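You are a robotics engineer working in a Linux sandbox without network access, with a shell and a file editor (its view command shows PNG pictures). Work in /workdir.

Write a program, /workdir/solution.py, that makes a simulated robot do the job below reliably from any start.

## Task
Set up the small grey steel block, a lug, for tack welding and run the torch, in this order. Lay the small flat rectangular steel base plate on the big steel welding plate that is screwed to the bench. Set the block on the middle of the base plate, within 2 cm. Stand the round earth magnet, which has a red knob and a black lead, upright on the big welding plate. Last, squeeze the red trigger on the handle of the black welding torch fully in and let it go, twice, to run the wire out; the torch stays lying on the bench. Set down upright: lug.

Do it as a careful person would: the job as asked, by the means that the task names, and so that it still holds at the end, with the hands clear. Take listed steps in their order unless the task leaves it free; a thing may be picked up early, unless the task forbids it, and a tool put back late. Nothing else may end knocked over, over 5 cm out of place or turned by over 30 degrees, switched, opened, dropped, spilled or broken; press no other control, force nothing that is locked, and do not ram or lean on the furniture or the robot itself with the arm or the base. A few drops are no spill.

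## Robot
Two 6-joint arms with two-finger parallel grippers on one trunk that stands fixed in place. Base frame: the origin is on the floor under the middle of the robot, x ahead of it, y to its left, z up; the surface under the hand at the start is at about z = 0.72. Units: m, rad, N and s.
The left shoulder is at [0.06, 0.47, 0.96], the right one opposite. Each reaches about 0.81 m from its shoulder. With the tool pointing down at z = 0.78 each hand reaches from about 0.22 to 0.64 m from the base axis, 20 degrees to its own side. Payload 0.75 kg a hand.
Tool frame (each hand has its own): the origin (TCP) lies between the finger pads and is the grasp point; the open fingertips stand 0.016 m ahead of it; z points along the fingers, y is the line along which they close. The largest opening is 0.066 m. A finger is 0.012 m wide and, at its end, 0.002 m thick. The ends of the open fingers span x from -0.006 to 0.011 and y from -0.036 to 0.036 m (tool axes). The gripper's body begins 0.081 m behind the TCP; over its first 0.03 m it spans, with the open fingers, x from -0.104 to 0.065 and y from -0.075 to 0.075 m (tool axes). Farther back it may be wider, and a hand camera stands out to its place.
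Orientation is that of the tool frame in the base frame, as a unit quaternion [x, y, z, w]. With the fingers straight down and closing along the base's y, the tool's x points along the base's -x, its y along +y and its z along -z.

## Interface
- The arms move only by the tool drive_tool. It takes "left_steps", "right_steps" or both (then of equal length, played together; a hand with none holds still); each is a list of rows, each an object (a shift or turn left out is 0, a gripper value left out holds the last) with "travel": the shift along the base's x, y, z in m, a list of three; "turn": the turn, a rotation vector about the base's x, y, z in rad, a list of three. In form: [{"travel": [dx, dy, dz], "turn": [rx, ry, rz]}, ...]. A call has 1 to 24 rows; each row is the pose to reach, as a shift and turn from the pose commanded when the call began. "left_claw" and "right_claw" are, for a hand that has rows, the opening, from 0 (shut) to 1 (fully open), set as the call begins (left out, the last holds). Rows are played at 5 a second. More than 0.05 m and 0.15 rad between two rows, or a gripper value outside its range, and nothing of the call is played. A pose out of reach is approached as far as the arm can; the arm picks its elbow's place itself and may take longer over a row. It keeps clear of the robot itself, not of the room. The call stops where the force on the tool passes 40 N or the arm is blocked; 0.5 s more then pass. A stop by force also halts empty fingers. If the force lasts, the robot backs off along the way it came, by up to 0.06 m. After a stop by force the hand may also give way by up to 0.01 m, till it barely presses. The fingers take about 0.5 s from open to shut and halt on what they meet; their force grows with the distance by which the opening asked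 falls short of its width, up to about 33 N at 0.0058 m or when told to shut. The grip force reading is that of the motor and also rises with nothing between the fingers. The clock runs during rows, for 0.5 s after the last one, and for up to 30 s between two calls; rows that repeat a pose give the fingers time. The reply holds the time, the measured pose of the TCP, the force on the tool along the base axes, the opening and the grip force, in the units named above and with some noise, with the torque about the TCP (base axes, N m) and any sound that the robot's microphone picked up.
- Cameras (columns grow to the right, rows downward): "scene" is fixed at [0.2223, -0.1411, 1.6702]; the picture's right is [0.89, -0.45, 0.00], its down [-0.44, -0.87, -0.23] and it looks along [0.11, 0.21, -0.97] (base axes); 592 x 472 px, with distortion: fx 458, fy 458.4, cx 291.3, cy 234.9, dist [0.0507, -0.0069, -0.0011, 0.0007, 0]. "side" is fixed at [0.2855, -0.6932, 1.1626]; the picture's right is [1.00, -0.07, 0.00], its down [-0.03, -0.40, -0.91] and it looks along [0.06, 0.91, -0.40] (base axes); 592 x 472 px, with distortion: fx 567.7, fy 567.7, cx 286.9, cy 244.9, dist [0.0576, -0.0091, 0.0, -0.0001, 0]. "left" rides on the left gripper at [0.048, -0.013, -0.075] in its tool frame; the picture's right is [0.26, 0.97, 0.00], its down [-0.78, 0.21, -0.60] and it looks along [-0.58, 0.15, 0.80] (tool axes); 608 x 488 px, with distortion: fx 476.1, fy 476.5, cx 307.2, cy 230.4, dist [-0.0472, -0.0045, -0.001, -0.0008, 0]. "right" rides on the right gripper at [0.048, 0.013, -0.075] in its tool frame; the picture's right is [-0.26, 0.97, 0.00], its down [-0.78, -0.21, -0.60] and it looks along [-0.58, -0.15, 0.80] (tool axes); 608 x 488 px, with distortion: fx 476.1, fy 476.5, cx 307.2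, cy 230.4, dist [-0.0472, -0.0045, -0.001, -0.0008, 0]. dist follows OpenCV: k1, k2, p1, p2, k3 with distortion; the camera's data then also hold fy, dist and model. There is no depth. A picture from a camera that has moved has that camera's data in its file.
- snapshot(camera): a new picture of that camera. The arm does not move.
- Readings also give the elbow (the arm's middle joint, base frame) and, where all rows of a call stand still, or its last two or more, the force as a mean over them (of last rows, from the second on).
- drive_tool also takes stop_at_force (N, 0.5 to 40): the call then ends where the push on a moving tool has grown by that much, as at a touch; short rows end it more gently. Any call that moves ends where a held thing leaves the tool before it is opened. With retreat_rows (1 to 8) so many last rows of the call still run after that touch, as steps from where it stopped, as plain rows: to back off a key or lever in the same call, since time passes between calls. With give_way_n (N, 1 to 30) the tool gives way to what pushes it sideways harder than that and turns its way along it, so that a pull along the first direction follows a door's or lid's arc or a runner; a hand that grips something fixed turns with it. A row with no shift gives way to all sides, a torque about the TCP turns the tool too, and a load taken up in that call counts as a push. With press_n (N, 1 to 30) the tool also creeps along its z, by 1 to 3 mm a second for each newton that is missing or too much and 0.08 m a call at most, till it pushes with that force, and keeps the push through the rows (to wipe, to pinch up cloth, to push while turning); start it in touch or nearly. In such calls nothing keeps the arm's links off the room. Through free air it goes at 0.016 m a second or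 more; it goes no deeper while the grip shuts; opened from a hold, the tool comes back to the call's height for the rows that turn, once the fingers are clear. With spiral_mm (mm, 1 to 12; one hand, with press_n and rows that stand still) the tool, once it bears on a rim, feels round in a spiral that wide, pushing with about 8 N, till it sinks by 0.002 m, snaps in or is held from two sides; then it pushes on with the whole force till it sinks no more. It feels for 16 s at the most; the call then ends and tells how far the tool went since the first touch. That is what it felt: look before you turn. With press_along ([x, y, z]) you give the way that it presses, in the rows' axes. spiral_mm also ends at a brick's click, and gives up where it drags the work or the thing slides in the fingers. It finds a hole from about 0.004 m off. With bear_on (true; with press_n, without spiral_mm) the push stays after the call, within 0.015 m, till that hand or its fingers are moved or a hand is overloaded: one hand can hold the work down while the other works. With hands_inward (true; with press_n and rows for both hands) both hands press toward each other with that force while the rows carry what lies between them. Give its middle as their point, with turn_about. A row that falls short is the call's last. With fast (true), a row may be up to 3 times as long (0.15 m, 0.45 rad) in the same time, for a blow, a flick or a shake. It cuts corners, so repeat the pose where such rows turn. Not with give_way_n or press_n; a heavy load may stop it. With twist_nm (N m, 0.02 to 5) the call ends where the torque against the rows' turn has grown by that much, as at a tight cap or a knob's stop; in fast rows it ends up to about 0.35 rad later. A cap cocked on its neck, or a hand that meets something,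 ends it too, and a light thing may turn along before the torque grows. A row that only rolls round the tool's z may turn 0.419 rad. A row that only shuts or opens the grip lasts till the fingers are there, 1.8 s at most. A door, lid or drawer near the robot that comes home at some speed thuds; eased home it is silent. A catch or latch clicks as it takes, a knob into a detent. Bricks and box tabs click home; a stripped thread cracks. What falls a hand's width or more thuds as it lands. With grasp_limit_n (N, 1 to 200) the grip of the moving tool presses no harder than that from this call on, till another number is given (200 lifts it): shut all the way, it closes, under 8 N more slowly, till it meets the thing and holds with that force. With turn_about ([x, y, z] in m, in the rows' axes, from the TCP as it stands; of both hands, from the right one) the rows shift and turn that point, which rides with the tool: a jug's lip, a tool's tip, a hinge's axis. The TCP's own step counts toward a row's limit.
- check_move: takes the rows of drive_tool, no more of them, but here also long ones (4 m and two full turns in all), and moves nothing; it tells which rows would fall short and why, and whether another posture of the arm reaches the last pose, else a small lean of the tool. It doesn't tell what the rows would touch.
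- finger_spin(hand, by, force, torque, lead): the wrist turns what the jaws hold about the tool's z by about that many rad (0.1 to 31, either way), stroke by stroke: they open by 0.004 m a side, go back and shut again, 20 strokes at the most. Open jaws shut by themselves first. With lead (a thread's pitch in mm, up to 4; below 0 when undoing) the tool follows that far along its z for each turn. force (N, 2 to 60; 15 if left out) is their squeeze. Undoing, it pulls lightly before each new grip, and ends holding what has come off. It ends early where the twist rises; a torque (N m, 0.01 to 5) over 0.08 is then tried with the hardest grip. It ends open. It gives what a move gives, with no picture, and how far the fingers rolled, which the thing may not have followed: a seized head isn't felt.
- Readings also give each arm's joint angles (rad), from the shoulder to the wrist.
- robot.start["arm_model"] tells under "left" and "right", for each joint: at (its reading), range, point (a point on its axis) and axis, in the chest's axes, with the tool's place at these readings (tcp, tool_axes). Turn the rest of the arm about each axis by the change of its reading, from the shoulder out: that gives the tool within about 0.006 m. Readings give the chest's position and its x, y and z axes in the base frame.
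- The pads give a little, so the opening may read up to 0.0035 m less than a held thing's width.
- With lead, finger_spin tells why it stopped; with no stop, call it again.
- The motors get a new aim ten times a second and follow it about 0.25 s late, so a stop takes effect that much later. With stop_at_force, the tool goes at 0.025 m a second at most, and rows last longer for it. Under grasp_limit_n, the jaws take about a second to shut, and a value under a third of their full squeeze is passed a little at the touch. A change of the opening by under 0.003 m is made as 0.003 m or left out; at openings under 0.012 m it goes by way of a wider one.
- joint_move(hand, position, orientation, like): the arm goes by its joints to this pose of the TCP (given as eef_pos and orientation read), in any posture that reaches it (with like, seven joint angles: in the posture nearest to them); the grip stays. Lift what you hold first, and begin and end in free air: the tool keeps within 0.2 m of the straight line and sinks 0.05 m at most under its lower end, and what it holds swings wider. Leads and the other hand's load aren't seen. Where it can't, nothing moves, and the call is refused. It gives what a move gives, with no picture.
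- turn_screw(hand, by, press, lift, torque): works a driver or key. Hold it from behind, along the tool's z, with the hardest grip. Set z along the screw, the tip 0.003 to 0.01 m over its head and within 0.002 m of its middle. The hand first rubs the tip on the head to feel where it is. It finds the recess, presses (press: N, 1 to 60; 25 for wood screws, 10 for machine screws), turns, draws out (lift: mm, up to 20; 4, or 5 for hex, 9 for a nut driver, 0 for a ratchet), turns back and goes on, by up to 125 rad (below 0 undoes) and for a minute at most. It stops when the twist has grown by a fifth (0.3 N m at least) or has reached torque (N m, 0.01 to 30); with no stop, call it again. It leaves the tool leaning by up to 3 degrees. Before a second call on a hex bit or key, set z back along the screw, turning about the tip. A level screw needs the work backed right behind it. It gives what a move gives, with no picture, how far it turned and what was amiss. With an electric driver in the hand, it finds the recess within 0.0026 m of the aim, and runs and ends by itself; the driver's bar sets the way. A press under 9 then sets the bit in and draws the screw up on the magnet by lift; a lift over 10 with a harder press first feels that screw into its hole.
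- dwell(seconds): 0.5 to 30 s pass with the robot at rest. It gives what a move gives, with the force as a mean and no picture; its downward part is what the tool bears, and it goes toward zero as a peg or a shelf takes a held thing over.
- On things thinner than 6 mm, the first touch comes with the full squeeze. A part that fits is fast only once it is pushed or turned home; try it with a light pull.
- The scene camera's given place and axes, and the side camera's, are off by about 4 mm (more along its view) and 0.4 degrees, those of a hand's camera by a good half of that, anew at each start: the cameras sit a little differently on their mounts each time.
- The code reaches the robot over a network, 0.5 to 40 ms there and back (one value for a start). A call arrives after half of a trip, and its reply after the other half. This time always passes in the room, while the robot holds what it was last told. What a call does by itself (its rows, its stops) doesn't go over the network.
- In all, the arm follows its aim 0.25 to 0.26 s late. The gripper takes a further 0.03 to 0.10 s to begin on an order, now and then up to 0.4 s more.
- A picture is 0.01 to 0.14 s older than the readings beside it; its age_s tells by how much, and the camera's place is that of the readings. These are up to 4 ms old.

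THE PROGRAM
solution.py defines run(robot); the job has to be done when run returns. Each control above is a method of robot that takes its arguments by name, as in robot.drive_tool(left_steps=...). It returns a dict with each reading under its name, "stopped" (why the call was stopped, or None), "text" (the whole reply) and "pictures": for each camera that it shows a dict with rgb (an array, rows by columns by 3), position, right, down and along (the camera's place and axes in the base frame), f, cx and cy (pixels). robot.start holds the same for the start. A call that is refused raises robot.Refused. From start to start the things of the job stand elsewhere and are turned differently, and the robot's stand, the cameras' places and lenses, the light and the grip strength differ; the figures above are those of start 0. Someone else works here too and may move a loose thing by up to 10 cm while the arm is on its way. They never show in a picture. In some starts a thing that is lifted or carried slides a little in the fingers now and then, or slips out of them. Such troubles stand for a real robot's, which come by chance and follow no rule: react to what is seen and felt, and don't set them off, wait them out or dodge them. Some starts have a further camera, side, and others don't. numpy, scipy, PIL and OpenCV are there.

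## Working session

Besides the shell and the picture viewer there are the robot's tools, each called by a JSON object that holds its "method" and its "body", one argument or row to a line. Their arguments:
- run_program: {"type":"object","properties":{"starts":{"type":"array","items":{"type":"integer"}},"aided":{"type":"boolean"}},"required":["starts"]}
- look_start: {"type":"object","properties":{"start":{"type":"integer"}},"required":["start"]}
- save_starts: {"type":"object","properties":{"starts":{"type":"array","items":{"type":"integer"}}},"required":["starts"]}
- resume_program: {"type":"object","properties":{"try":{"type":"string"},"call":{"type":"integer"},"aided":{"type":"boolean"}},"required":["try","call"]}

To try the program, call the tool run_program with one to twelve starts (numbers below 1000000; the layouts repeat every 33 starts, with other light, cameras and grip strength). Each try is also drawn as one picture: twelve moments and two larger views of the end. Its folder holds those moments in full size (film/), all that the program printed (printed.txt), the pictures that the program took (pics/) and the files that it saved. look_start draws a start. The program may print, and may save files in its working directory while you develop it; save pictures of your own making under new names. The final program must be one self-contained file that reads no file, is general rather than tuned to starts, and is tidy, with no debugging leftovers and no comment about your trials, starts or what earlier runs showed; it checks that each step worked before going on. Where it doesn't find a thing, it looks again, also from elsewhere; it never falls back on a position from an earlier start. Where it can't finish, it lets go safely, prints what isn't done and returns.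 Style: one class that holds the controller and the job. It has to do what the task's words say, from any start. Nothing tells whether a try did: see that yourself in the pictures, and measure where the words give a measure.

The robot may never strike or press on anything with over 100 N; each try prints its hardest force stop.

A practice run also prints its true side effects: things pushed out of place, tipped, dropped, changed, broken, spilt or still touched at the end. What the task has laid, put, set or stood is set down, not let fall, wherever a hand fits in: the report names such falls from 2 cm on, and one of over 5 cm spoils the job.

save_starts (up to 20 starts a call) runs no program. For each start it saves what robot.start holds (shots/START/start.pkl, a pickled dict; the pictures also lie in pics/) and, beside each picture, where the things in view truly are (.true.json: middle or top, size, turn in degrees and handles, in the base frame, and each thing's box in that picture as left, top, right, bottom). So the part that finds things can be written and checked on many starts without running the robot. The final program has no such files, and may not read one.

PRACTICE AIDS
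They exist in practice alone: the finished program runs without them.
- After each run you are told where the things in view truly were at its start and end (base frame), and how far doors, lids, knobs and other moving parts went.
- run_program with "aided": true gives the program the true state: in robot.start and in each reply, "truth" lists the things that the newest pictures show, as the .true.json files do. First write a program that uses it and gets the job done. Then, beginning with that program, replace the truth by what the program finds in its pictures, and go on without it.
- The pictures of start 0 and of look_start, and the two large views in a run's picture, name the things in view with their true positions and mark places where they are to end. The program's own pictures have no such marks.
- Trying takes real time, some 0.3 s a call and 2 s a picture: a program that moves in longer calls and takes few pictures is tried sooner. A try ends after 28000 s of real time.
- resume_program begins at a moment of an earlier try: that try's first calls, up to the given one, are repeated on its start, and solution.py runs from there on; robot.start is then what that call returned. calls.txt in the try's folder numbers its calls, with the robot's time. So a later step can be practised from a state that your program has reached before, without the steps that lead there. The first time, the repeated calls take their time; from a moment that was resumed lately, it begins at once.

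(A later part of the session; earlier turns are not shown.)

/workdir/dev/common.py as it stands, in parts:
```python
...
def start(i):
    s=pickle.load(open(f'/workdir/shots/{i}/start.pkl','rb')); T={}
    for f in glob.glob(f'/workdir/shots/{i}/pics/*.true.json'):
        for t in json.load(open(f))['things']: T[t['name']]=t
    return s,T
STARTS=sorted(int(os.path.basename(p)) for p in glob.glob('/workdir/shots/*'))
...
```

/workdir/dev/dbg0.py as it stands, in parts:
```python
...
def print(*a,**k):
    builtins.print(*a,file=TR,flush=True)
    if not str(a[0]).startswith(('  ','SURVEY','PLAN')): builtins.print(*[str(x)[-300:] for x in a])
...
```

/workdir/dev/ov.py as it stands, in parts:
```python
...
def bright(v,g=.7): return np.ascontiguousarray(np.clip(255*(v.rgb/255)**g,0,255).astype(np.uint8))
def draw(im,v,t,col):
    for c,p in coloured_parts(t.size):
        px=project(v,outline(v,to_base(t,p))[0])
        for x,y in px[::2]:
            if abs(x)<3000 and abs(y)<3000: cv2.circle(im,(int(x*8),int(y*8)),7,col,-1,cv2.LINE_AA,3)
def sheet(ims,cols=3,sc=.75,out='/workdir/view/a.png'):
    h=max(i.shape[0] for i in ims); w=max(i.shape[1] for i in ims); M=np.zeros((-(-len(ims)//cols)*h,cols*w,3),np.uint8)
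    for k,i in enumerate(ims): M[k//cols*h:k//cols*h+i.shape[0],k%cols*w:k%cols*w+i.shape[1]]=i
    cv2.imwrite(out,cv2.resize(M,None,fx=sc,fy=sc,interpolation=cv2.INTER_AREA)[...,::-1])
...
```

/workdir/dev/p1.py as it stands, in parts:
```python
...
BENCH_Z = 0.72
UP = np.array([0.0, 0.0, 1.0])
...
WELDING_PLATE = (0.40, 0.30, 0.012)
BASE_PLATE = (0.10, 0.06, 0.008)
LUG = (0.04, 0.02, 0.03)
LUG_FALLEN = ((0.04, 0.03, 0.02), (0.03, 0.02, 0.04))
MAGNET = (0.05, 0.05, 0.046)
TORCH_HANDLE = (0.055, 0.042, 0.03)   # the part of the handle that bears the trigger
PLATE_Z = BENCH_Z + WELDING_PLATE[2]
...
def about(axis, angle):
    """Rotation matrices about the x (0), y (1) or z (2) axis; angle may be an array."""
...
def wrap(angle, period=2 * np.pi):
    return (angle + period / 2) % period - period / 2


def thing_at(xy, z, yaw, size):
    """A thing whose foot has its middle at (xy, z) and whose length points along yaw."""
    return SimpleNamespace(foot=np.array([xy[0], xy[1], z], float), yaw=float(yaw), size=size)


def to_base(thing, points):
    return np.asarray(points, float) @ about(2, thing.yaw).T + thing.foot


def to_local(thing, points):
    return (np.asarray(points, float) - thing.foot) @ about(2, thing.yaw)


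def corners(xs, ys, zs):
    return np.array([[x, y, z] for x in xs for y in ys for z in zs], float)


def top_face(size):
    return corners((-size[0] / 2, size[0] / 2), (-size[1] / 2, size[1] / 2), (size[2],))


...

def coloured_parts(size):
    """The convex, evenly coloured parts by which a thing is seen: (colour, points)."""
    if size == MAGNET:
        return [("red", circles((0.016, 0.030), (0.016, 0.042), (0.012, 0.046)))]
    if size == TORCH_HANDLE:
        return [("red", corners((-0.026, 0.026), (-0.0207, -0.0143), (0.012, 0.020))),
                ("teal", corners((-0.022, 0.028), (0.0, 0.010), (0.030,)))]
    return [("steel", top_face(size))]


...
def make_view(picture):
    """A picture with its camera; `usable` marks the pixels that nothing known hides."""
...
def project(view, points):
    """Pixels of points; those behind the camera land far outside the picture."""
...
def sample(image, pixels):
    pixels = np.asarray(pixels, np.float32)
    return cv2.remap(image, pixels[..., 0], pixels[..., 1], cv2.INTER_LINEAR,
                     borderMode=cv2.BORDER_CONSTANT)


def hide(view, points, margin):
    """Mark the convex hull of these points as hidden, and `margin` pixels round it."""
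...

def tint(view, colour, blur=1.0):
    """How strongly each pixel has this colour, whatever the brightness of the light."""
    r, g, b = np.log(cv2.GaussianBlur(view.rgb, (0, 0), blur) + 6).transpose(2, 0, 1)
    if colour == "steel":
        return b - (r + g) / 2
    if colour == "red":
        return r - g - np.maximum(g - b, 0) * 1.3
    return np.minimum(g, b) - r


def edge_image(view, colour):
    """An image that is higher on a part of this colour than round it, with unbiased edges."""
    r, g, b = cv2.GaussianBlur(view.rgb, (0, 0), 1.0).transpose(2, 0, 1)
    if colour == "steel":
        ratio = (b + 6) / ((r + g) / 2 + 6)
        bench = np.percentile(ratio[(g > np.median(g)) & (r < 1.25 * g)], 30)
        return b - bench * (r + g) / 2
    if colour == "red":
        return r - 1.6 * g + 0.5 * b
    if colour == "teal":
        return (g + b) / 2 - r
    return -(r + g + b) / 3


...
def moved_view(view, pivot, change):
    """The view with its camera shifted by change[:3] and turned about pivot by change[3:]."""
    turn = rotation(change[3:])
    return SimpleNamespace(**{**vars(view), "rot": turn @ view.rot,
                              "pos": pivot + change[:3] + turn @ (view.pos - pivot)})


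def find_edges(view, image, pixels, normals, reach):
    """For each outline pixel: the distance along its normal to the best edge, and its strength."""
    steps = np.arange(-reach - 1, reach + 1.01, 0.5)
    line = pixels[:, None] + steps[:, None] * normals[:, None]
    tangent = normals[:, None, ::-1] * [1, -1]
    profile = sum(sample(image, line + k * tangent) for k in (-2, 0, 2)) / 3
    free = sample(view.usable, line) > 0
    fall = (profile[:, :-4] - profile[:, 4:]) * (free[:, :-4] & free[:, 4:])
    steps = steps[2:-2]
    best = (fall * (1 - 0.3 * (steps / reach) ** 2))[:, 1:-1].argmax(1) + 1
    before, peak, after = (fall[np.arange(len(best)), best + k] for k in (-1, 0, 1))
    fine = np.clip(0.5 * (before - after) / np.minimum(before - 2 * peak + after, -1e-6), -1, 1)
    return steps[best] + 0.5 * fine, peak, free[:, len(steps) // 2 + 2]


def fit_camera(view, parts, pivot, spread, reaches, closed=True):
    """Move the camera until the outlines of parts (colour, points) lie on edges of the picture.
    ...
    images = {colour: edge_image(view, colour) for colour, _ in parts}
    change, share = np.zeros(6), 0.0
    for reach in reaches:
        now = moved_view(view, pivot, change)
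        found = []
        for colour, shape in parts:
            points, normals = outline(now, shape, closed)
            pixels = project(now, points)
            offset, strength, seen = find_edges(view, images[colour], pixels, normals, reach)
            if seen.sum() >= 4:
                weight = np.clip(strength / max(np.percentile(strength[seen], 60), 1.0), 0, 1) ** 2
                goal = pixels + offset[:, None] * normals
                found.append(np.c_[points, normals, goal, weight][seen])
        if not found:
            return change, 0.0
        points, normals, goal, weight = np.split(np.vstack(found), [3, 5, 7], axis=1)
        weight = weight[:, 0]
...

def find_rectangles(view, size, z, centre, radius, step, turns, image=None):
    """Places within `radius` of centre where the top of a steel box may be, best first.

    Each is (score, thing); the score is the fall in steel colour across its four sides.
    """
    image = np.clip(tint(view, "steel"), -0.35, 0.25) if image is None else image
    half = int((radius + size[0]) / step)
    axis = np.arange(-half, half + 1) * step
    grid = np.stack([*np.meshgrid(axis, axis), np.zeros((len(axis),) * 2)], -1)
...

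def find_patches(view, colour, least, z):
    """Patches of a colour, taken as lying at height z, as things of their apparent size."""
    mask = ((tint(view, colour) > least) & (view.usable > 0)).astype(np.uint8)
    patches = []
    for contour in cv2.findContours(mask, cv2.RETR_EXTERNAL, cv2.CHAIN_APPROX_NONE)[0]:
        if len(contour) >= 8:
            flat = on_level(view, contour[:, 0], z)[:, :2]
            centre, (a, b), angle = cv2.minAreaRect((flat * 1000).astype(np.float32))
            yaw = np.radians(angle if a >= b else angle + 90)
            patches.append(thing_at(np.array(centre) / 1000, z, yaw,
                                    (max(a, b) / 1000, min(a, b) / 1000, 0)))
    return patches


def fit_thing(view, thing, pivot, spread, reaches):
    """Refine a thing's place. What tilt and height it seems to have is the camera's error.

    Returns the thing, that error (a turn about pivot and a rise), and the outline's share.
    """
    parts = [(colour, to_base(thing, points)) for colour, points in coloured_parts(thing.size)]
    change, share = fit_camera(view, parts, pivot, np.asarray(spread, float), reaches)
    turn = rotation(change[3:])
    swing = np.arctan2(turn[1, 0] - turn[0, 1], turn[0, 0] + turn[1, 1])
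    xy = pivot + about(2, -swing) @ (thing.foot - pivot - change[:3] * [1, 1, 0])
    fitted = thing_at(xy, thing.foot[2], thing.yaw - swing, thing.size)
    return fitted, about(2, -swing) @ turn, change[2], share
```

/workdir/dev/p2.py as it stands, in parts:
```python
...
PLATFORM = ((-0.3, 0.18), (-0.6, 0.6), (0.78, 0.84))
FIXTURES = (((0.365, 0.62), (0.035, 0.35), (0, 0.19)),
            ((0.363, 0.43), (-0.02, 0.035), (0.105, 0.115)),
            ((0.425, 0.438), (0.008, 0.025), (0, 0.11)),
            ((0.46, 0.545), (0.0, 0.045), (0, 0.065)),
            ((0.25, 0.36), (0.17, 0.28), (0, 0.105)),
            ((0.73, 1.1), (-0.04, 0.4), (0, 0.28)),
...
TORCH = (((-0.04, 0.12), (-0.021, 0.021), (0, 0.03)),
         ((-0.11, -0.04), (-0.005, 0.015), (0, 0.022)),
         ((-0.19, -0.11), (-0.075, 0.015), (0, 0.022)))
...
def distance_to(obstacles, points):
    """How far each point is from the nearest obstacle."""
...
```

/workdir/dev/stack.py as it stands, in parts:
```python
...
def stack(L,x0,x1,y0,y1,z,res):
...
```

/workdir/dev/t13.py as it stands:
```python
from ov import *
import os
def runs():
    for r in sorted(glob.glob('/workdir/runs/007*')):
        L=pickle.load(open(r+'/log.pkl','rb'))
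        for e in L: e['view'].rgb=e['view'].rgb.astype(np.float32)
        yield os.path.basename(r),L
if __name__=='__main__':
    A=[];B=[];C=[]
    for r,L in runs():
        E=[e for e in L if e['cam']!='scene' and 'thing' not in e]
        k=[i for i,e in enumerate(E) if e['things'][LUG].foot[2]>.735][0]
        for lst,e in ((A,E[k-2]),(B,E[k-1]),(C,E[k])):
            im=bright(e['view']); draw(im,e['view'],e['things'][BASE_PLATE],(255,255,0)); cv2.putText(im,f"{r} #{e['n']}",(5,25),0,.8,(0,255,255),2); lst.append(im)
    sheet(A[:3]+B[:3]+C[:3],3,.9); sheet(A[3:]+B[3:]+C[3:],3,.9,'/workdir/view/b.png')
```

```bash
cd /workdir/dev; mkdir -p old; cp p1.py p1b.py p2.py p3.py dbg0.py old/; python3 - <<'E'
s=open('p1.py').read()
s=s.replace('''def coloured_parts(size):
    """The convex, evenly coloured parts by which a thing is seen: (colour, points)."""
    if size == MAGNET:
''','''def on_steel(thing):
    return thing.foot[2] > BENCH_Z + 0.006


def coloured_parts(thing):
    """The convex, evenly coloured parts by which a thing is seen: (colour, points)."""
    size = thing.size
    if size == MAGNET:
''').replace('''    return [("steel", top_face(size))]''','''    return [("any" if on_steel(thing) else "steel", top_face(size))]''')
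s=s.replace('''def tint(view, colour, blur=1.0):
    """How strongly each pixel has this colour, whatever the brightness of the light."""
    r, g, b = np.log(cv2.GaussianBlur(view.rgb, (0, 0), blur) + 6).transpose(2, 0, 1)
    if colour == "steel":
        return b - (r + g) / 2
''','''def tint(view, colour):
    """How strongly each pixel has this colour, whatever the brightness of the light.

    Steel is more violet than the bench, and the small parts more so than the welding plate.
    """
    r, g, b = np.log(cv2.GaussianBlur(view.rgb, (0, 0), 1.0) + 6).transpose(2, 0, 1)
    if colour == "steel":
        return b + 0.5 * r - 1.5 * g
''')
s=s.replace('''def edge_image(view, colour):''','''def sharpness(view):
    """From 0 to 1, how sharply the brightness changes at each pixel."""
    light = np.log(cv2.GaussianBlur(view.rgb.mean(2), (0, 0), 1.0) + 20)
    slope = np.hypot(*np.gradient(light - cv2.GaussianBlur(light, (0, 0), 3.0)))
    return np.minimum(slope / 0.012, 1)


def edge_image(view, colour):''')
s=s.replace('''def find_edges(view, image, pixels, normals, reach):
    """For each outline pixel: the distance along its normal to the best edge, and its strength."""''','''def find_edges(view, image, pixels, normals, reach, either_way):
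    """For each outline pixel: the distance along its normal to the best edge, and its strength."""''')
s=s.replace('''    steps = steps[2:-2]
''','''    fall, steps = np.abs(fall) if either_way else fall, steps[2:-2]
''')
s=s.replace('''find_edges(view, images[colour], pixels, normals, reach)''','''find_edges(view, images[colour], pixels, normals, reach,
                                                colour == "any")''')
a=s.index('def find_rectangles'); b=s.index('def find_patches')
s=s[:a]+'''def find_rectangles(view, like, radius, step, turns, by_lines=False):
    """Places round a steel box, at its level, where its top may be: (score, thing), best first.

    The score, up to 1, tells how well the steel's tint falls across all four sides, or else
    how well sharp lines run along them.
    """
    size, centre = like.size, to_base(like, [0, 0, like.size[2]])
    image = sharpness(view) if by_lines else tint(view, "steel")
    contrast = 0.35 if by_lines else 0.035 if on_steel(like) else 0.11
    band = 3 if by_lines else max(2, round(min(0.28 * size[1], 0.014) / step))
    half = int((radius + size[0]) / step)
    axis = np.arange(-half, half + 1) * step
    grid = np.stack([*np.meshgrid(axis, axis), np.zeros((len(axis),) * 2)], -1)
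    pixels = project(view, grid + centre)
    free = sample(view.usable.astype(np.float32), pixels)
    flat = np.dstack([sample(image, pixels) * free, free])
    long, short = size[0] / 2 / step, size[1] / 2 / step
    found = []
    for yaw in turns:
        warp = cv2.getRotationMatrix2D((half, half), np.degrees(yaw), 1)
        turned = cv2.warpAffine(flat, warp, flat.shape[:2])
        falls = []
        for dim, (away, extent) in enumerate([(short, long), (long, short)]):
            box = (int(1.7 * extent) | 1, band | 1)
            strip = cv2.blur(turned, box[::-1] if dim else box, borderType=cv2.BORDER_CONSTANT)
            mean = np.where(strip[..., 1] > 0.3, strip[..., 0] / (strip[..., 1] + 1e-6), np.nan)
            apart = band if by_lines else (band + 1) / 2
            for sign in (-1, 1):
                inner, on, outer = (np.roll(mean, sign * round(away + k * apart), dim)
                                    for k in (-1, 0, 1))
                falls.append(on - (inner + outer) / 2 if by_lines else inner - outer)
        falls = np.clip(np.array(falls) / contrast, -1, None)
        sides = np.isfinite(falls).sum(0)
        falls = np.minimum(falls, 0.9 + 0.1 * np.tanh(falls) / np.tanh(3))
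        score = (np.nan_to_num(falls).sum(0) / (0.5 * sides + 2)
                 + np.nan_to_num(falls, nan=1).min(0) * sides / 4) / 2
        score[(sides < 3) | (np.hypot(grid[..., 0], grid[..., 1]) > radius)] = 0
        peaks = np.argwhere((score == cv2.dilate(score, np.ones((9, 9)))) & (score > 0.1))
        for row, column in sorted(peaks.tolist(), key=lambda p: -score[p[0], p[1]])[:8]:
            xy = centre + about(2, yaw) @ grid[row, column]
            found.append((float(score[row, column]), thing_at(xy, like.foot[2], yaw, size)))
    return sorted(found, key=lambda item: -item[0])


'''+s[b:]
s=s.replace("coloured_parts(thing.size)]","coloured_parts(thing)]")
open('p1.py','w').write(s)
s=open('ov.py').read().replace("coloured_parts(t.size)","coloured_parts(t)"); open('ov.py','w').write(s)
E
cat > t16.py <<'E'
from t13 import *
import time
np.set_printoptions(suppress=True,precision=2,linewidth=200)
def truth(T,n,size): t=T[n]; return thing_at(t['centre'],t['foot_top_z'][0],np.radians(t['yaw']),size)
def split(c,p,r=.015,R=.03):
    g=[x for x in c if np.linalg.norm((x[1].foot-p.foot)[:2])<r]; b=[x for x in c if np.linalg.norm((x[1].foot-p.foot)[:2])>R]
    return (g[0] if g else (0,p)),(b[0] if b else (0,p))
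ims=[]
for r,L in runs():
    for e in [e for e in L if e['cam']=='scene'][:5]:
        B=truth(e['T'],'steel base plate',BASE_PLATE)
        if not on_steel(B): continue
        W=e['plate']; c=find_rectangles(e['view'],thing_at(W.foot,PLATE_Z,0,BASE_PLATE),.22,.002,np.radians(np.arange(0,180,6)))
        g,b=split(c,B); print(r,e['n'],f'scene B on W {g[0]:.2f} bad {b[0]:.2f}',to_local(W,b[1].foot)[:2],(g[1].foot-B.foot)[:2]*1000,round(np.degrees(wrap(g[1].yaw-B.yaw,np.pi))))
    E=[e for e in L if e['cam']!='scene' and 'thing' not in e]
    k=[i for i,e in enumerate(E) if e['things'][LUG].foot[2]>.735][0]
    for e in (E[k-2],E[k]):
        B=e['things'][BASE_PLATE]; v=e['view']
        c=find_rectangles(v,B,.04,.001,B.yaw+np.radians(np.arange(-12,13,4))); t=c[0][1]; _,b=split(c,t,R=.012)
        t2,turn,rise,sh=fit_thing(v,t,e['pose'][0],[0.01, 0.01, 0.006, 0.03, 0.03,.1],(12,6,3))
        v2=moved_view(v,e['pose'][0],np.r_[0,0,rise,Rotation.from_matrix(turn).as_rotvec()]); im=bright(v); draw(im,v2,t2,(0,255,0))
        print('   hand',e['n'],f'{c[0][0]:.2f} bad {b[0]:.2f} share {sh:.2f}',(t2.foot-t.foot)*1000,f'rise {rise*1000:.1f}',np.degrees(Rotation.from_matrix(turn).as_rotvec()))
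        if e is E[k]:
            for size in (LUG,)+LUG_FALLEN:
                t0=time.time(); c=find_rectangles(v2,thing_at(t2.foot,t2.foot[2]+.008,0,size),.055,.001,np.radians(np.arange(0,180,5)),True); l=c[0][1]; _,b=split(c,l,R=.01)
                if size==LUG: draw(im,v2,l,(255,0,255))
                print('      lug',size,f'{c[0][0]:.2f} bad {b[0]:.2f}',to_local(t2,l.foot)[:2]*1000,f'{time.time()-t0:.1f}s')
            T=[x for x in L if x['cam']=='scene' and x['n']>e['n']][0]['T']; print('      true',to_local(thing_at(truth(T,'steel base plate',BASE_PLATE).foot,0,t2.yaw,0),truth(T,'steel lug',LUG).foot)[:2]*1000)
        ims.append(im[:330,60:550])
sheet(ims,4,.8)
E
python3 t16.py
```

```text
007_start12 26 scene B on W 0.89 bad 0.88 [-0.2  -0.06] [ 5.93 -1.91] -4
007_start12 50 scene B on W 0.91 bad 0.98 [-0.2  -0.06] [ 5.46 -7.8 ] 2
007_start12 65 scene B on W 0.82 bad 0.67 [ 0.21 -0.02] [ 7.1  -3.64] 2
007_start12 87 scene B on W 0.76 bad 0.93 [-0.2  -0.05] [ 2.64 -7.66] 2
   hand 23 0.76 bad 0.31 share 0.85 [-2.09 -1.03  0.  ] rise -0.1 [-0.51  0.62 -0.  ]
   hand 47 0.94 bad 0.29 share 0.75 [ 1.09 -1.96  0.  ] rise -5.8 [-0.39 -0.1   0.  ]
      lug (0.04, 0.02, 0.03) 0.62 bad 0.33 [1.22 1.88] 0.4s
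      lug (0.04, 0.03, 0.02) 0.31 bad 0.31 [4.65 2.08] 0.4s
      lug (0.03, 0.02, 0.04) 0.36 bad 0.35 [-1.61  7.44] 0.3s
      true [0.5  2.18]
007_start16 27 scene B on W 0.88 bad 0.51 [0.16 0.12] [ 2. -6.] 0
007_start16 52 scene B on W 0.89 bad 0.59 [0.07 0.21] [ 2. -3.] 0
007_start16 77 scene B on W 0.89 bad 0.56 [0.07 0.21] [ 2. -3.] 0
007_start16 101 scene B on W 0.84 bad 0.56 [0.07 0.21] [ 2. -3.] 0
   hand 24 0.78 bad 0.32 share 0.98 [1.25 3.85 0.  ] rise -3.4 [ 0.81 -1.35  0.  ]
   hand 49 0.64 bad 0.28 share 0.72 [ 0.86 -2.24  0.  ] rise -0.8 [-0.62 -0.92 -0.  ]
      lug (0.04, 0.02, 0.03) 0.83 bad 0.39 [2.17 2.3 ] 0.4s
      lug (0.04, 0.03, 0.02) 0.38 bad 0.32 [-32.99  -4.04] 0.4s
      lug (0.03, 0.02, 0.04) 0.32 bad 0.31 [2.24 0.06] 0.3s
      true [1. 2.]
007_start2 31 scene B on W 0.88 bad 0.99 [0.08 0.2 ] [-8.14  2.12] 0
007_start2 57 scene B on W 0.85 bad 0.99 [0.08 0.2 ] [-10.98   5.57] 0
007_start2 79 scene B on W 0.88 bad 0.99 [0.08 0.2 ] [-14.44   2.73] 0
007_start2 101 scene B on W 0.85 bad 0.99 [ 0.15 -0.13] [-9.97  2.93] 0
   hand 28 0.75 bad 0.38 share 0.94 [-1.42  0.91  0.  ] rise -0.3 [0.94 0.4  0.  ]
   hand 54 0.76 bad 0.31 share 0.84 [-2.56  1.99  0.  ] rise 0.3 [0.34 0.2  0.  ]
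      lug (0.04, 0.02, 0.03) 0.82 bad 0.32 [ 0.39 -1.36] 0.3s
      lug (0.04, 0.03, 0.02) 0.36 bad 0.33 [0.1  2.23] 0.4s
      lug (0.03, 0.02, 0.04) 0.44 bad 0.33 [0.49 0.87] 0.3s
      true [-0.22 -2.23]
007_start22 43 scene B on W 0.86 bad 0.74 [-0.2  -0.06] [ 6.33 -3.64] -1
007_start22 51 scene B on W 0.83 bad 0.74 [-0.2  -0.06] [ 6.12 -1.65] -1
007_start22 64 scene B on W 0.82 bad 0.82 [-0.2  -0.06] [ 6.33 -3.64] -1
   hand 40 0.77 bad 0.34 share 0.97 [-0.82  1.43  0.  ] rise 1.0 [0.27 0.08 0.  ]
   hand 86 0.79 bad 0.70 share 0.20 [ 0.57 -0.83  0.  ] rise 1.1 [-0.08  0.04 -0.  ]
      lug (0.04, 0.02, 0.03) 0.38 bad 0.36 [-2.49 -1.34] 0.3s
      lug (0.04, 0.03, 0.02) 0.34 bad 0.32 [ 26.57 -14.7 ] 0.3s
      lug (0.03, 0.02, 0.04) 0.44 bad 0.36 [-0.67 16.48] 0.2s
      true [2.   0.11]
007_start30 38 scene B on W 0.80 bad 0.99 [-0.22 -0.03] [  2. -13.] -1
007_start30 63 scene B on W 0.73 bad 0.99 [-0.21 -0.04] [  2.88 -13.81] -7
007_start30 87 scene B on W 0.86 bad 1.00 [ 0.16 -0.12] [  2. -11.] -1
   hand 35 0.74 bad 0.30 share 0.98 [ 0.69 -0.35  0.  ] rise 0.7 [ 0.54 -0.67 -0.  ]
   hand 60 0.67 bad 0.25 share 0.79 [-2.77  2.21  0.  ] rise -1.4 [0.21 0.55 0.  ]
      lug (0.04, 0.02, 0.03) 0.82 bad 0.35 [ -0.5  -14.13] 0.3s
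      lug (0.04, 0.03, 0.02) 0.34 bad 0.32 [  3.99 -23.07] 0.3s
      lug (0.03, 0.02, 0.04) 0.41 bad 0.38 [-21.98   8.06] 0.2s
      true [ -0.04 -13.  ]
007_start8 43 scene B on W 0.90 bad 0.52 [-0.21 -0.07] [ 0.8  11.26] -2
007_start8 66 scene B on W 0.89 bad 0.53 [0.14 0.11] [1.8  9.53] -2
007_start8 80 scene B on W 0.93 bad 0.55 [0.15 0.11] [1.8  9.53] -2
   hand 24 0.79 bad 0.32 share 1.00 [-1.53  0.51  0.  ] rise 2.3 [0.55 0.7  0.  ]
   hand 63 0.77 bad 0.30 share 0.93 [-1.24 -1.16  0.  ] rise -2.9 [-0.41  0.76 -0.  ]
      lug (0.04, 0.02, 0.03) 0.69 bad 0.30 [-3.5  -0.85] 0.3s
      lug (0.04, 0.03, 0.02) 0.37 bad 0.31 [ 30.8 -14.8] 0.3s
      lug (0.03, 0.02, 0.04) 0.42 bad 0.31 [ 3.46 -2.01] 0.3s
      true [-2.23  0.14]
```

View /workdir/view/a.png

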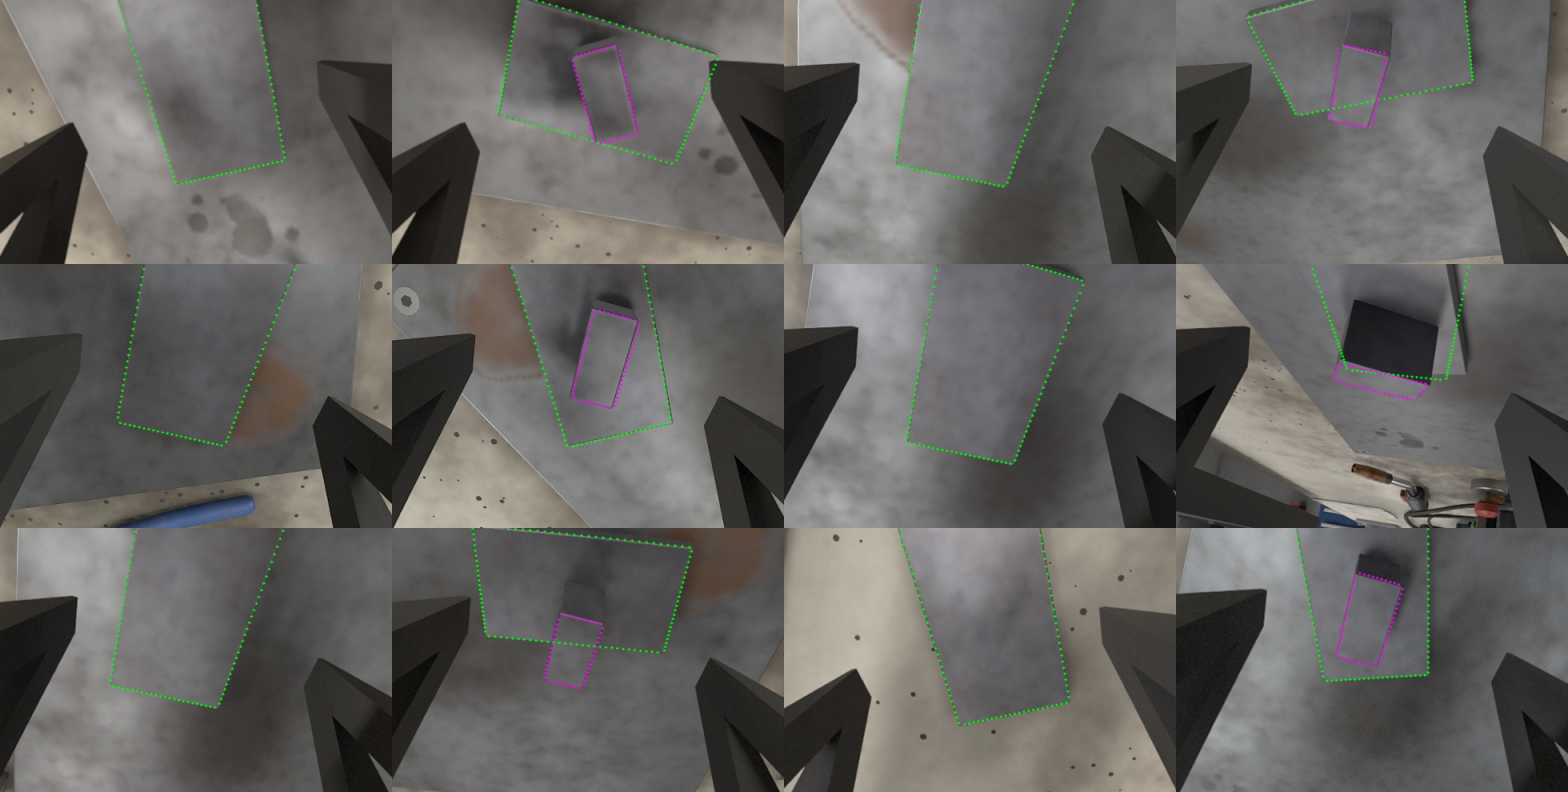

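```bash
cd /workdir/dev; cat > p1b.py <<'E'


def find_welding_plate(view):
    """The welding plate, with its y pointing away from the robot; None if it is not seen."""
    found = find_rectangles(view, thing_at((0.55, 0), BENCH_Z, 0, WELDING_PLATE), 0.6, 0.006,
                            np.radians(np.arange(0, 180, 3)))
    if not found or found[0][0] < 0.5:
        return None
    plate = found[0][1]
    plate = fit_thing(view, plate, plate.foot, (0.02, 0.02, 0.005, 0.003, 0.003, 0.1), (6, 4, 2.5))[0]
    plate.yaw += np.pi * (to_local(plate, np.zeros(3))[1] > 0)
    return plate


def find_things(view, size, level, centre, radius):
    """Where things of this size seem to stand at this level, as (score up to 1, thing)."""
    if size == MAGNET:
        return [(1 - np.linalg.norm(np.subtract(patch.size[:2], (0.035, 0.032))) / 0.04,
                 thing_at(patch.foot, level, 0, size))
                for patch in find_patches(view, "red", 0.5, level + 0.038)]
    if size != TORCH_HANDLE:
        return find_rectangles(view, thing_at(centre, level, 0, size), radius, 0.002,
                               np.radians(np.arange(0, 180, 6)))
    found, teal = [], tint(view, "teal")
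    for patch, flip in itertools.product(find_patches(view, "red", 0.5, level + 0.018), (0, np.pi)):
        torch = thing_at(patch.foot, level, patch.yaw + flip, size)
        torch.foot = to_base(torch, [0, 0.018, 0])
        label = to_base(torch, corners((-0.012, 0, 0.012), (0.001, 0.005, 0.009), (0.03,)))
        misfit = np.linalg.norm(np.subtract(patch.size[:2], (0.05, 0.008))) / 0.06
        found.append((min(sample(teal, project(view, label[None])).mean() / 0.12, 1) - misfit, torch))
    return found


def search_near(view, thing, radius):
    """The likeliest place of a thing within a radius of where it was, or None."""
    size = thing.size
    if size in (MAGNET, TORCH_HANDLE):
        middle = to_base(thing, [0, 0, 0.036] if size == MAGNET else [0, -0.016, 0.02])
        found = []
        for patch in find_patches(view, "red", 0.5, middle[2]):
            ray = patch.foot - view.pos
            foot = thing.foot + view.pos + ray * (ray @ (middle - view.pos)) / (ray @ ray) - middle
            if np.linalg.norm(foot - thing.foot) < radius:
                found.append((patch.size[1], thing_at(foot, foot[2], thing.yaw, size)))
    elif size == BASE_PLATE:
        found = find_rectangles(view, thing, radius, 0.001, thing.yaw + np.radians(np.arange(-16, 17, 4)))
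    else:
        found = [(score - 0.1 * (pose != size), lug) for pose in (LUG, *LUG_FALLEN)
                 for score, lug in find_rectangles(
                     view, thing_at(thing.foot, thing.foot[2], 0, pose), radius, 0.001,
                     thing.yaw + np.radians(np.arange(-90, 90, 5)), on_steel(thing)) if score > 0.45]
    return max(found, key=lambda item: item[0])[1] if found else None


def closer_look(view, thing, pivot, radius):
    """The thing as a hand's camera shows it, with that camera's tilt and rise; None if not there."""
    level, faint = thing.foot[2], coloured_parts(thing)[0][0] == "any"
    if radius or (faint and thing.size != BASE_PLATE):
        thing = search_near(view, thing, max(radius, 0.012))
    if thing is None:
        return None
    spread = (0.01, 0.01, 0.006, 0.03, 0.03, 0.001 if thing.size == MAGNET else 0.1)
    thing, turn, rise, share = fit_thing(view, thing, pivot, spread, (24, 12, 6, 3)[faint:])
    rise -= thing.foot[2] - level
    thing.foot[2] = level
    return (thing, turn, rise) if share > 0.5 else None
E
python3 - <<'E'
s=open('p1.py').read()
s=s.replace("fit_camera(view, parts, pivot, np.asarray(spread, float), reaches)","fit_camera(view, parts, pivot, np.array(spread), reaches)")
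open('p1.py','w').write(s)
E
cat > t17.py <<'E'
from t13 import *
import sys
np.set_printoptions(suppress=True,precision=1,linewidth=200)
O={}; exec(open('old/p1.py').read()+open('old/p1b.py').read(),O)
_f=fit_thing; LAST={}
def ft(*a): r=_f(*a); LAST['s']=r[3]; return r
import ov; ov.fit_thing=ft
n=0
for r,L in runs():
    for e in L:
        if 'thing' not in e or e['thing'].size not in (LUG,BASE_PLATE): continue
        a=O['closer_look'](e['view'],e['thing'],e['pose'][0],e['radius']); b=ov.closer_look(e['view'],e['thing'],e['pose'][0],e['radius']); n+=1
        s=''
        if e['thing'].size==LUG and e['radius']:
            t=e['thing']; s=[round((find_rectangles(e['view'],thing_at(t.foot,t.foot[2],0,p),.04,.001,np.radians(np.arange(0,180,5))) or [[0]])[0][0],2) for p in (LUG,*LUG_FALLEN)]
        if s or not(a and b) or np.linalg.norm(a[0].foot-b[0].foot)>.0005 or b[0].size!=e['thing'].size: print(r,e['n'],e['thing'].size,e['radius'],a and b and (a[0].foot-b[0].foot)*1000,b and b[0].size,LAST['s'],s)
print(n)
E
python3 t17.py
cat > t18.py <<'E'
from ov import *
from common import start,STARTS
from multiprocessing import Pool
import sys,time
cv2.setNumThreads(1)
np.set_printoptions(suppress=True,precision=2,linewidth=200)
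TN={TORCH_HANDLE:'torch trigger',MAGNET:'earth magnet',BASE_PLATE:'steel base plate',LUG:'steel lug'}
CAM=sys.argv[1]
def box(f,b): return to_base(f,corners(*b))
def one(i):
    s,T=start(i); v=make_view(s['pictures'][CAM]); t0=time.time()
    hide(v,corners(*PLATFORM),2)
    c=find_rectangles(v, thing_at((0.55, 0), BENCH_Z, 0, WELDING_PLATE), 0.6, 0.006,np.radians(np.arange(0, 180, 3)))
    second=[a for a,b in c if np.linalg.norm(b.foot-c[0][1].foot)>.08][:1]
    W=find_welding_plate(v); y=np.radians(T['welding plate']['yaw']); p=np.array(T['welding plate']['top'])+about(2,y)@[.01,.01,0]
    out=f'{i:4d} W {c[0][0]:.2f}/{(second or [0])[0]:.2f}'
    if W is None: return out
    out+=f' {np.linalg.norm((W.foot-p)[:2])*1000:.0f}mm {np.degrees(wrap(W.yaw-y)):.1f}'
    for k,n in TN.items():
        t=T[n]; p=np.array(t['centre'])
        if k==TORCH_HANDLE: p=p+.016*np.array(t['axis'])
        if k==BASE_PLATE:
            for b in FIXTURES: hide(v,box(W,b),2)
        c=[x for x in find_things(v,k,BENCH_Z,(.4,0),.6) if distance_to([(W,b) for b in FIXTURES],x[1].foot+.03*UP)>.005]; c.sort(key=lambda x:-x[0])
        ok=lambda x: np.linalg.norm((x[1].foot-p)[:2])<.025
        good=[x for x in c if ok(x) and (k!=TORCH_HANDLE or abs(wrap(x[1].yaw-y))<.3)]; bad=[x for x in c if not ok(x) and np.linalg.norm((x[1].foot-p)[:2])>.03]
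        out+=f' | {good[0][0] if good else 0:.2f}/{bad[0][0] if bad else 0:.2f}'+(f'{to_local(W,bad[0][1].foot)[:2]}' if bad and bad[0][0]>.4 else '')
        if good:
            g=good[0][1]
            for f,b in ([(g,b) for b in TORCH] if k==TORCH_HANDLE else [extent(g)]): hide(v,box(f,b),2)
            if k!=MAGNET: out+=f" {np.degrees(wrap(g.yaw-(y if k==TORCH_HANDLE else np.radians(t['yaw'])),np.pi)):.0f}"
    return out+f' {time.time()-t0:.0f}s'
if __name__=='__main__':
    with Pool(4) as P: print('\n'.join(P.map(one,STARTS if CAM=='scene' else STARTS[::3])))
E
nproc; python3 t18.py scene
```

```text
007_start12 28 (0.04, 0.02, 0.03) 0.04 [0. 0. 0.] (0.04, 0.02, 0.03) 0.6637931034482759 [0.97, 0.65, 0.58]
007_start16 29 (0.04, 0.02, 0.03) 0.04 [-0.  -0.2  0. ] (0.04, 0.02, 0.03) 1.0 [0.71, 0.51, 0.48]
007_start2 6 (0.1, 0.06, 0.008) 0.04 [-0.3 -0.5  0. ] (0.1, 0.06, 0.008) 0.9794520547945206 
007_start2 34 (0.04, 0.02, 0.03) 0.04 [-0. -0.  0.] (0.04, 0.02, 0.03) 1.0 [0.98, 0.68, 0.53]
007_start22 45 (0.04, 0.02, 0.03) 0.04 [0. 0. 0.] (0.04, 0.02, 0.03) 1.0 [0.96, 0.72, 0.61]
007_start22 47 (0.04, 0.02, 0.03) 0.0 None None 0.10365853658536585 
007_start22 53 (0.04, 0.02, 0.03) 0.04 None None 0.10365853658536585 [0.33, 0.16, 0.31]
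007_start22 66 (0.04, 0.02, 0.03) 0.04 None None 0.8300653594771242 [0.29, 0.16, 0.28]
007_start30 40 (0.04, 0.02, 0.03) 0.04 None None 1.0 [0.44, 0.37, 0.43]
007_start8 45 (0.04, 0.02, 0.03) 0.04 [0.1 0.1 0. ] (0.04, 0.02, 0.03) 1.0 [0.98, 0.67, 0.61]
40
2
   0 W 0.48/0.40
   1 W 0.36/0.29
   2 W 0.61/0.26 11mm 0.2 | 0.90/-1.35 -0 | 0.79/0.00 | 0.86/0.38 -3 | 0.69/0.44[ 0.28 -0.44] -4 26s
   3 W 0.52/0.45 4mm 0.2 | 0.92/-1.71 -0 | 0.82/0.00 | 0.97/0.31 3 | 0.44/0.30 0 25s
   4 W 0.59/0.27 6mm 0.0 | 0.82/-1.39 1 | 0.77/0.00 | 0.96/0.28 -1 | 0.65/0.24 4 24s
   5 W 0.40/0.38
   6 W 0.54/0.28 4mm 0.4 | 0.82/-0.62 1 | 0.68/0.00 | 0.98/0.30 4 | 0.68/0.36 4 25s
   7 W 0.38/0.37
   8 W 0.56/0.33 10mm -0.0 | 0.64/-1.16 0 | 0.84/0.00 | 0.96/0.33 1 | 0.79/0.62[ 0.5  -0.25] 3 22s
   9 W 0.58/0.31 6mm 0.1 | 0.86/-1.87 0 | 0.73/0.00 | 0.95/0.40[ 0.51 -0.28] -1 | 0.68/0.65[ 0.21 -0.45] 4 25s
  10 W 0.50/0.28 9mm -0.5 | 0.89/-1.64 0 | 0.80/0.00 | 0.55/0.33 -8 | 0.74/0.31 -3 22s
  11 W 0.55/0.22 7mm -0.3 | 0.55/-1.58 -2 | 0.86/0.00 | 0.96/0.33 -1 | 0.70/0.38 -7 21s
  12 W 0.54/0.26 6mm -0.1 | 0.45/-2.28 -1 | 0.81/0.00 | 0.57/0.39 -3 | 0.67/0.46[ 0.22 -0.51] -1 22s
  13 W 0.36/0.21
  14 W 0.55/0.27 7mm 0.1 | 0.86/-1.01 -1 | 0.81/0.00 | 0.53/0.35 -2 | 0.71/0.65[ 0.27 -0.44] 3 20s
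  15 W 0.38/0.24
  16 W 0.55/0.43 5mm 0.1 | 0.85/-1.71 1 | 0.81/0.00 | 0.93/0.30 2 | 0.78/0.54[ 0.17 -0.47] -3 20s
  17 W 0.39/0.33
  18 W 0.49/0.33
  19 W 0.60/0.29 7mm -0.0 | 0.81/-1.77 1 | 0.65/0.00 | 0.98/0.34 0 | 0.71/0.32 4 20s
  20 W 0.51/0.37 2mm -0.1 | 0.96/-1.18 -0 | 0.88/0.00 | 0.79/0.30 3 | 0.30/0.35 16 19s
  21 W 0.52/0.37 643mm -90.8 | 0.95/-0.41 1 | 0.91/0.89[0.23 0.26] | 0.84/0.79[ 0.29 -0.84] 12 | 0.89/0.99[ 0.22 -0.07] 3 20s
  22 W 0.54/0.26 5mm -0.2 | 0.84/-1.09 0 | 0.74/0.00 | 0.98/0.38 -1 | 0.51/0.26 2 18s
  23 W 0.58/0.20 10mm -0.0 | 0.47/-1.84 -4 | 0.71/0.00 | 0.87/0.33 0 | 0.57/0.29 -5 18s
  24 W 0.41/0.22
  25 W 0.57/0.21 7mm -0.2 | 0.92/-0.99 2 | 0.78/0.00 | 0.98/0.26 -2 | 0.76/0.29 1 19s
  26 W 0.58/0.21 8mm 0.0 | 0.86/-1.32 0 | 0.84/0.00 | 0.93/0.39 -1 | 0.62/0.36 0 18s
  27 W 0.58/0.29 12mm 0.3 | 0.51/-1.74 4 | 0.77/0.00 | 0.74/0.33 -1 | 0.60/0.25 -1 19s
  28 W 0.41/0.23
  29 W 0.45/0.25
  30 W 0.56/0.40 12mm 0.3 | 0.85/-1.74 -0 | 0.75/0.00 | 0.78/0.44[ 0.41 -0.32] 6 | 0.64/0.79[ 0.18 -0.43] 2 18s
  31 W 0.54/0.39 12mm -0.0 | 0.90/-1.37 -1 | 0.82/0.00 | 0.76/0.28 -2 | 0.72/0.36 1 19s
  32 W 0.58/0.27 5mm -0.0 | 0.91/-1.22 2 | 0.70/0.00 | 0.97/0.37 1 | 0.74/0.24 1 13s
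  33 W 0.60/0.29 5mm -0.1 | 0.86/-1.32 -0 | 0.75/0.00 | 0.97/0.33 -2 | 0.57/0.38 -9 19s
  34 W 0.58/0.23 2mm 0.1 | 0.84/-1.95 -0 | 0.73/0.00 | 0.97/0.29 2 | 0.69/0.33 -1 14s
  45 W 0.54/0.19 6mm -0.0 | 0.78/-1.81 1 | 0.74/0.00 | 0.96/0.48[ 0.2  -0.57] 3 | 0.62/0.79[ 0.17 -0.53] 5 10s
  66 W 0.57/0.31 11mm -0.2 | 0.83/-1.16 -1 | 0.86/0.20 | 0.87/0.32 -2 | 0.79/0.31 3 16s
  78 W 0.58/0.20 1mm 0.3 | 0.47/-1.87 0 | 0.80/0.00 | 0.96/0.39 -3 | 0.73/0.55[ 0.16 -0.53] -1 12s
 100 W 0.47/0.25
1000 W 0.39/0.20
```

```bash
cd /workdir/dev; cat > t19.py <<'E'
from t13 import *
def g8(x,lo,hi): return np.repeat(np.clip((x-lo)/(hi-lo)*255,0,255).astype(np.uint8)[...,None],3,2)
ims=[]
want={'007_start22':(53,66,45),'007_start30':(40,),'007_start16':(29,),'007_start12':(28,)}
for r,L in runs():
    for e in L:
        if e['n'] in want.get(r,()):
            v=e['view']; t=tint(v,'steel'); m=np.median(t[20:250,150:450]); R,G,B=np.log(cv2.GaussianBlur(v.rgb,(0,0),1)+6).transpose(2,0,1); o=B-(R+G)/2; mo=np.median(o[20:250,150:450])
            im=bright(v); draw(im,v,e['thing'],(255,255,0))
            ims+=[x[:260,150:460] for x in (im,g8(t,m-.05,m+.2),g8(o,mo-.05,mo+.25))]
sheet(ims,6,.85)
E
python3 t19.py
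```

```text
(no output)
```

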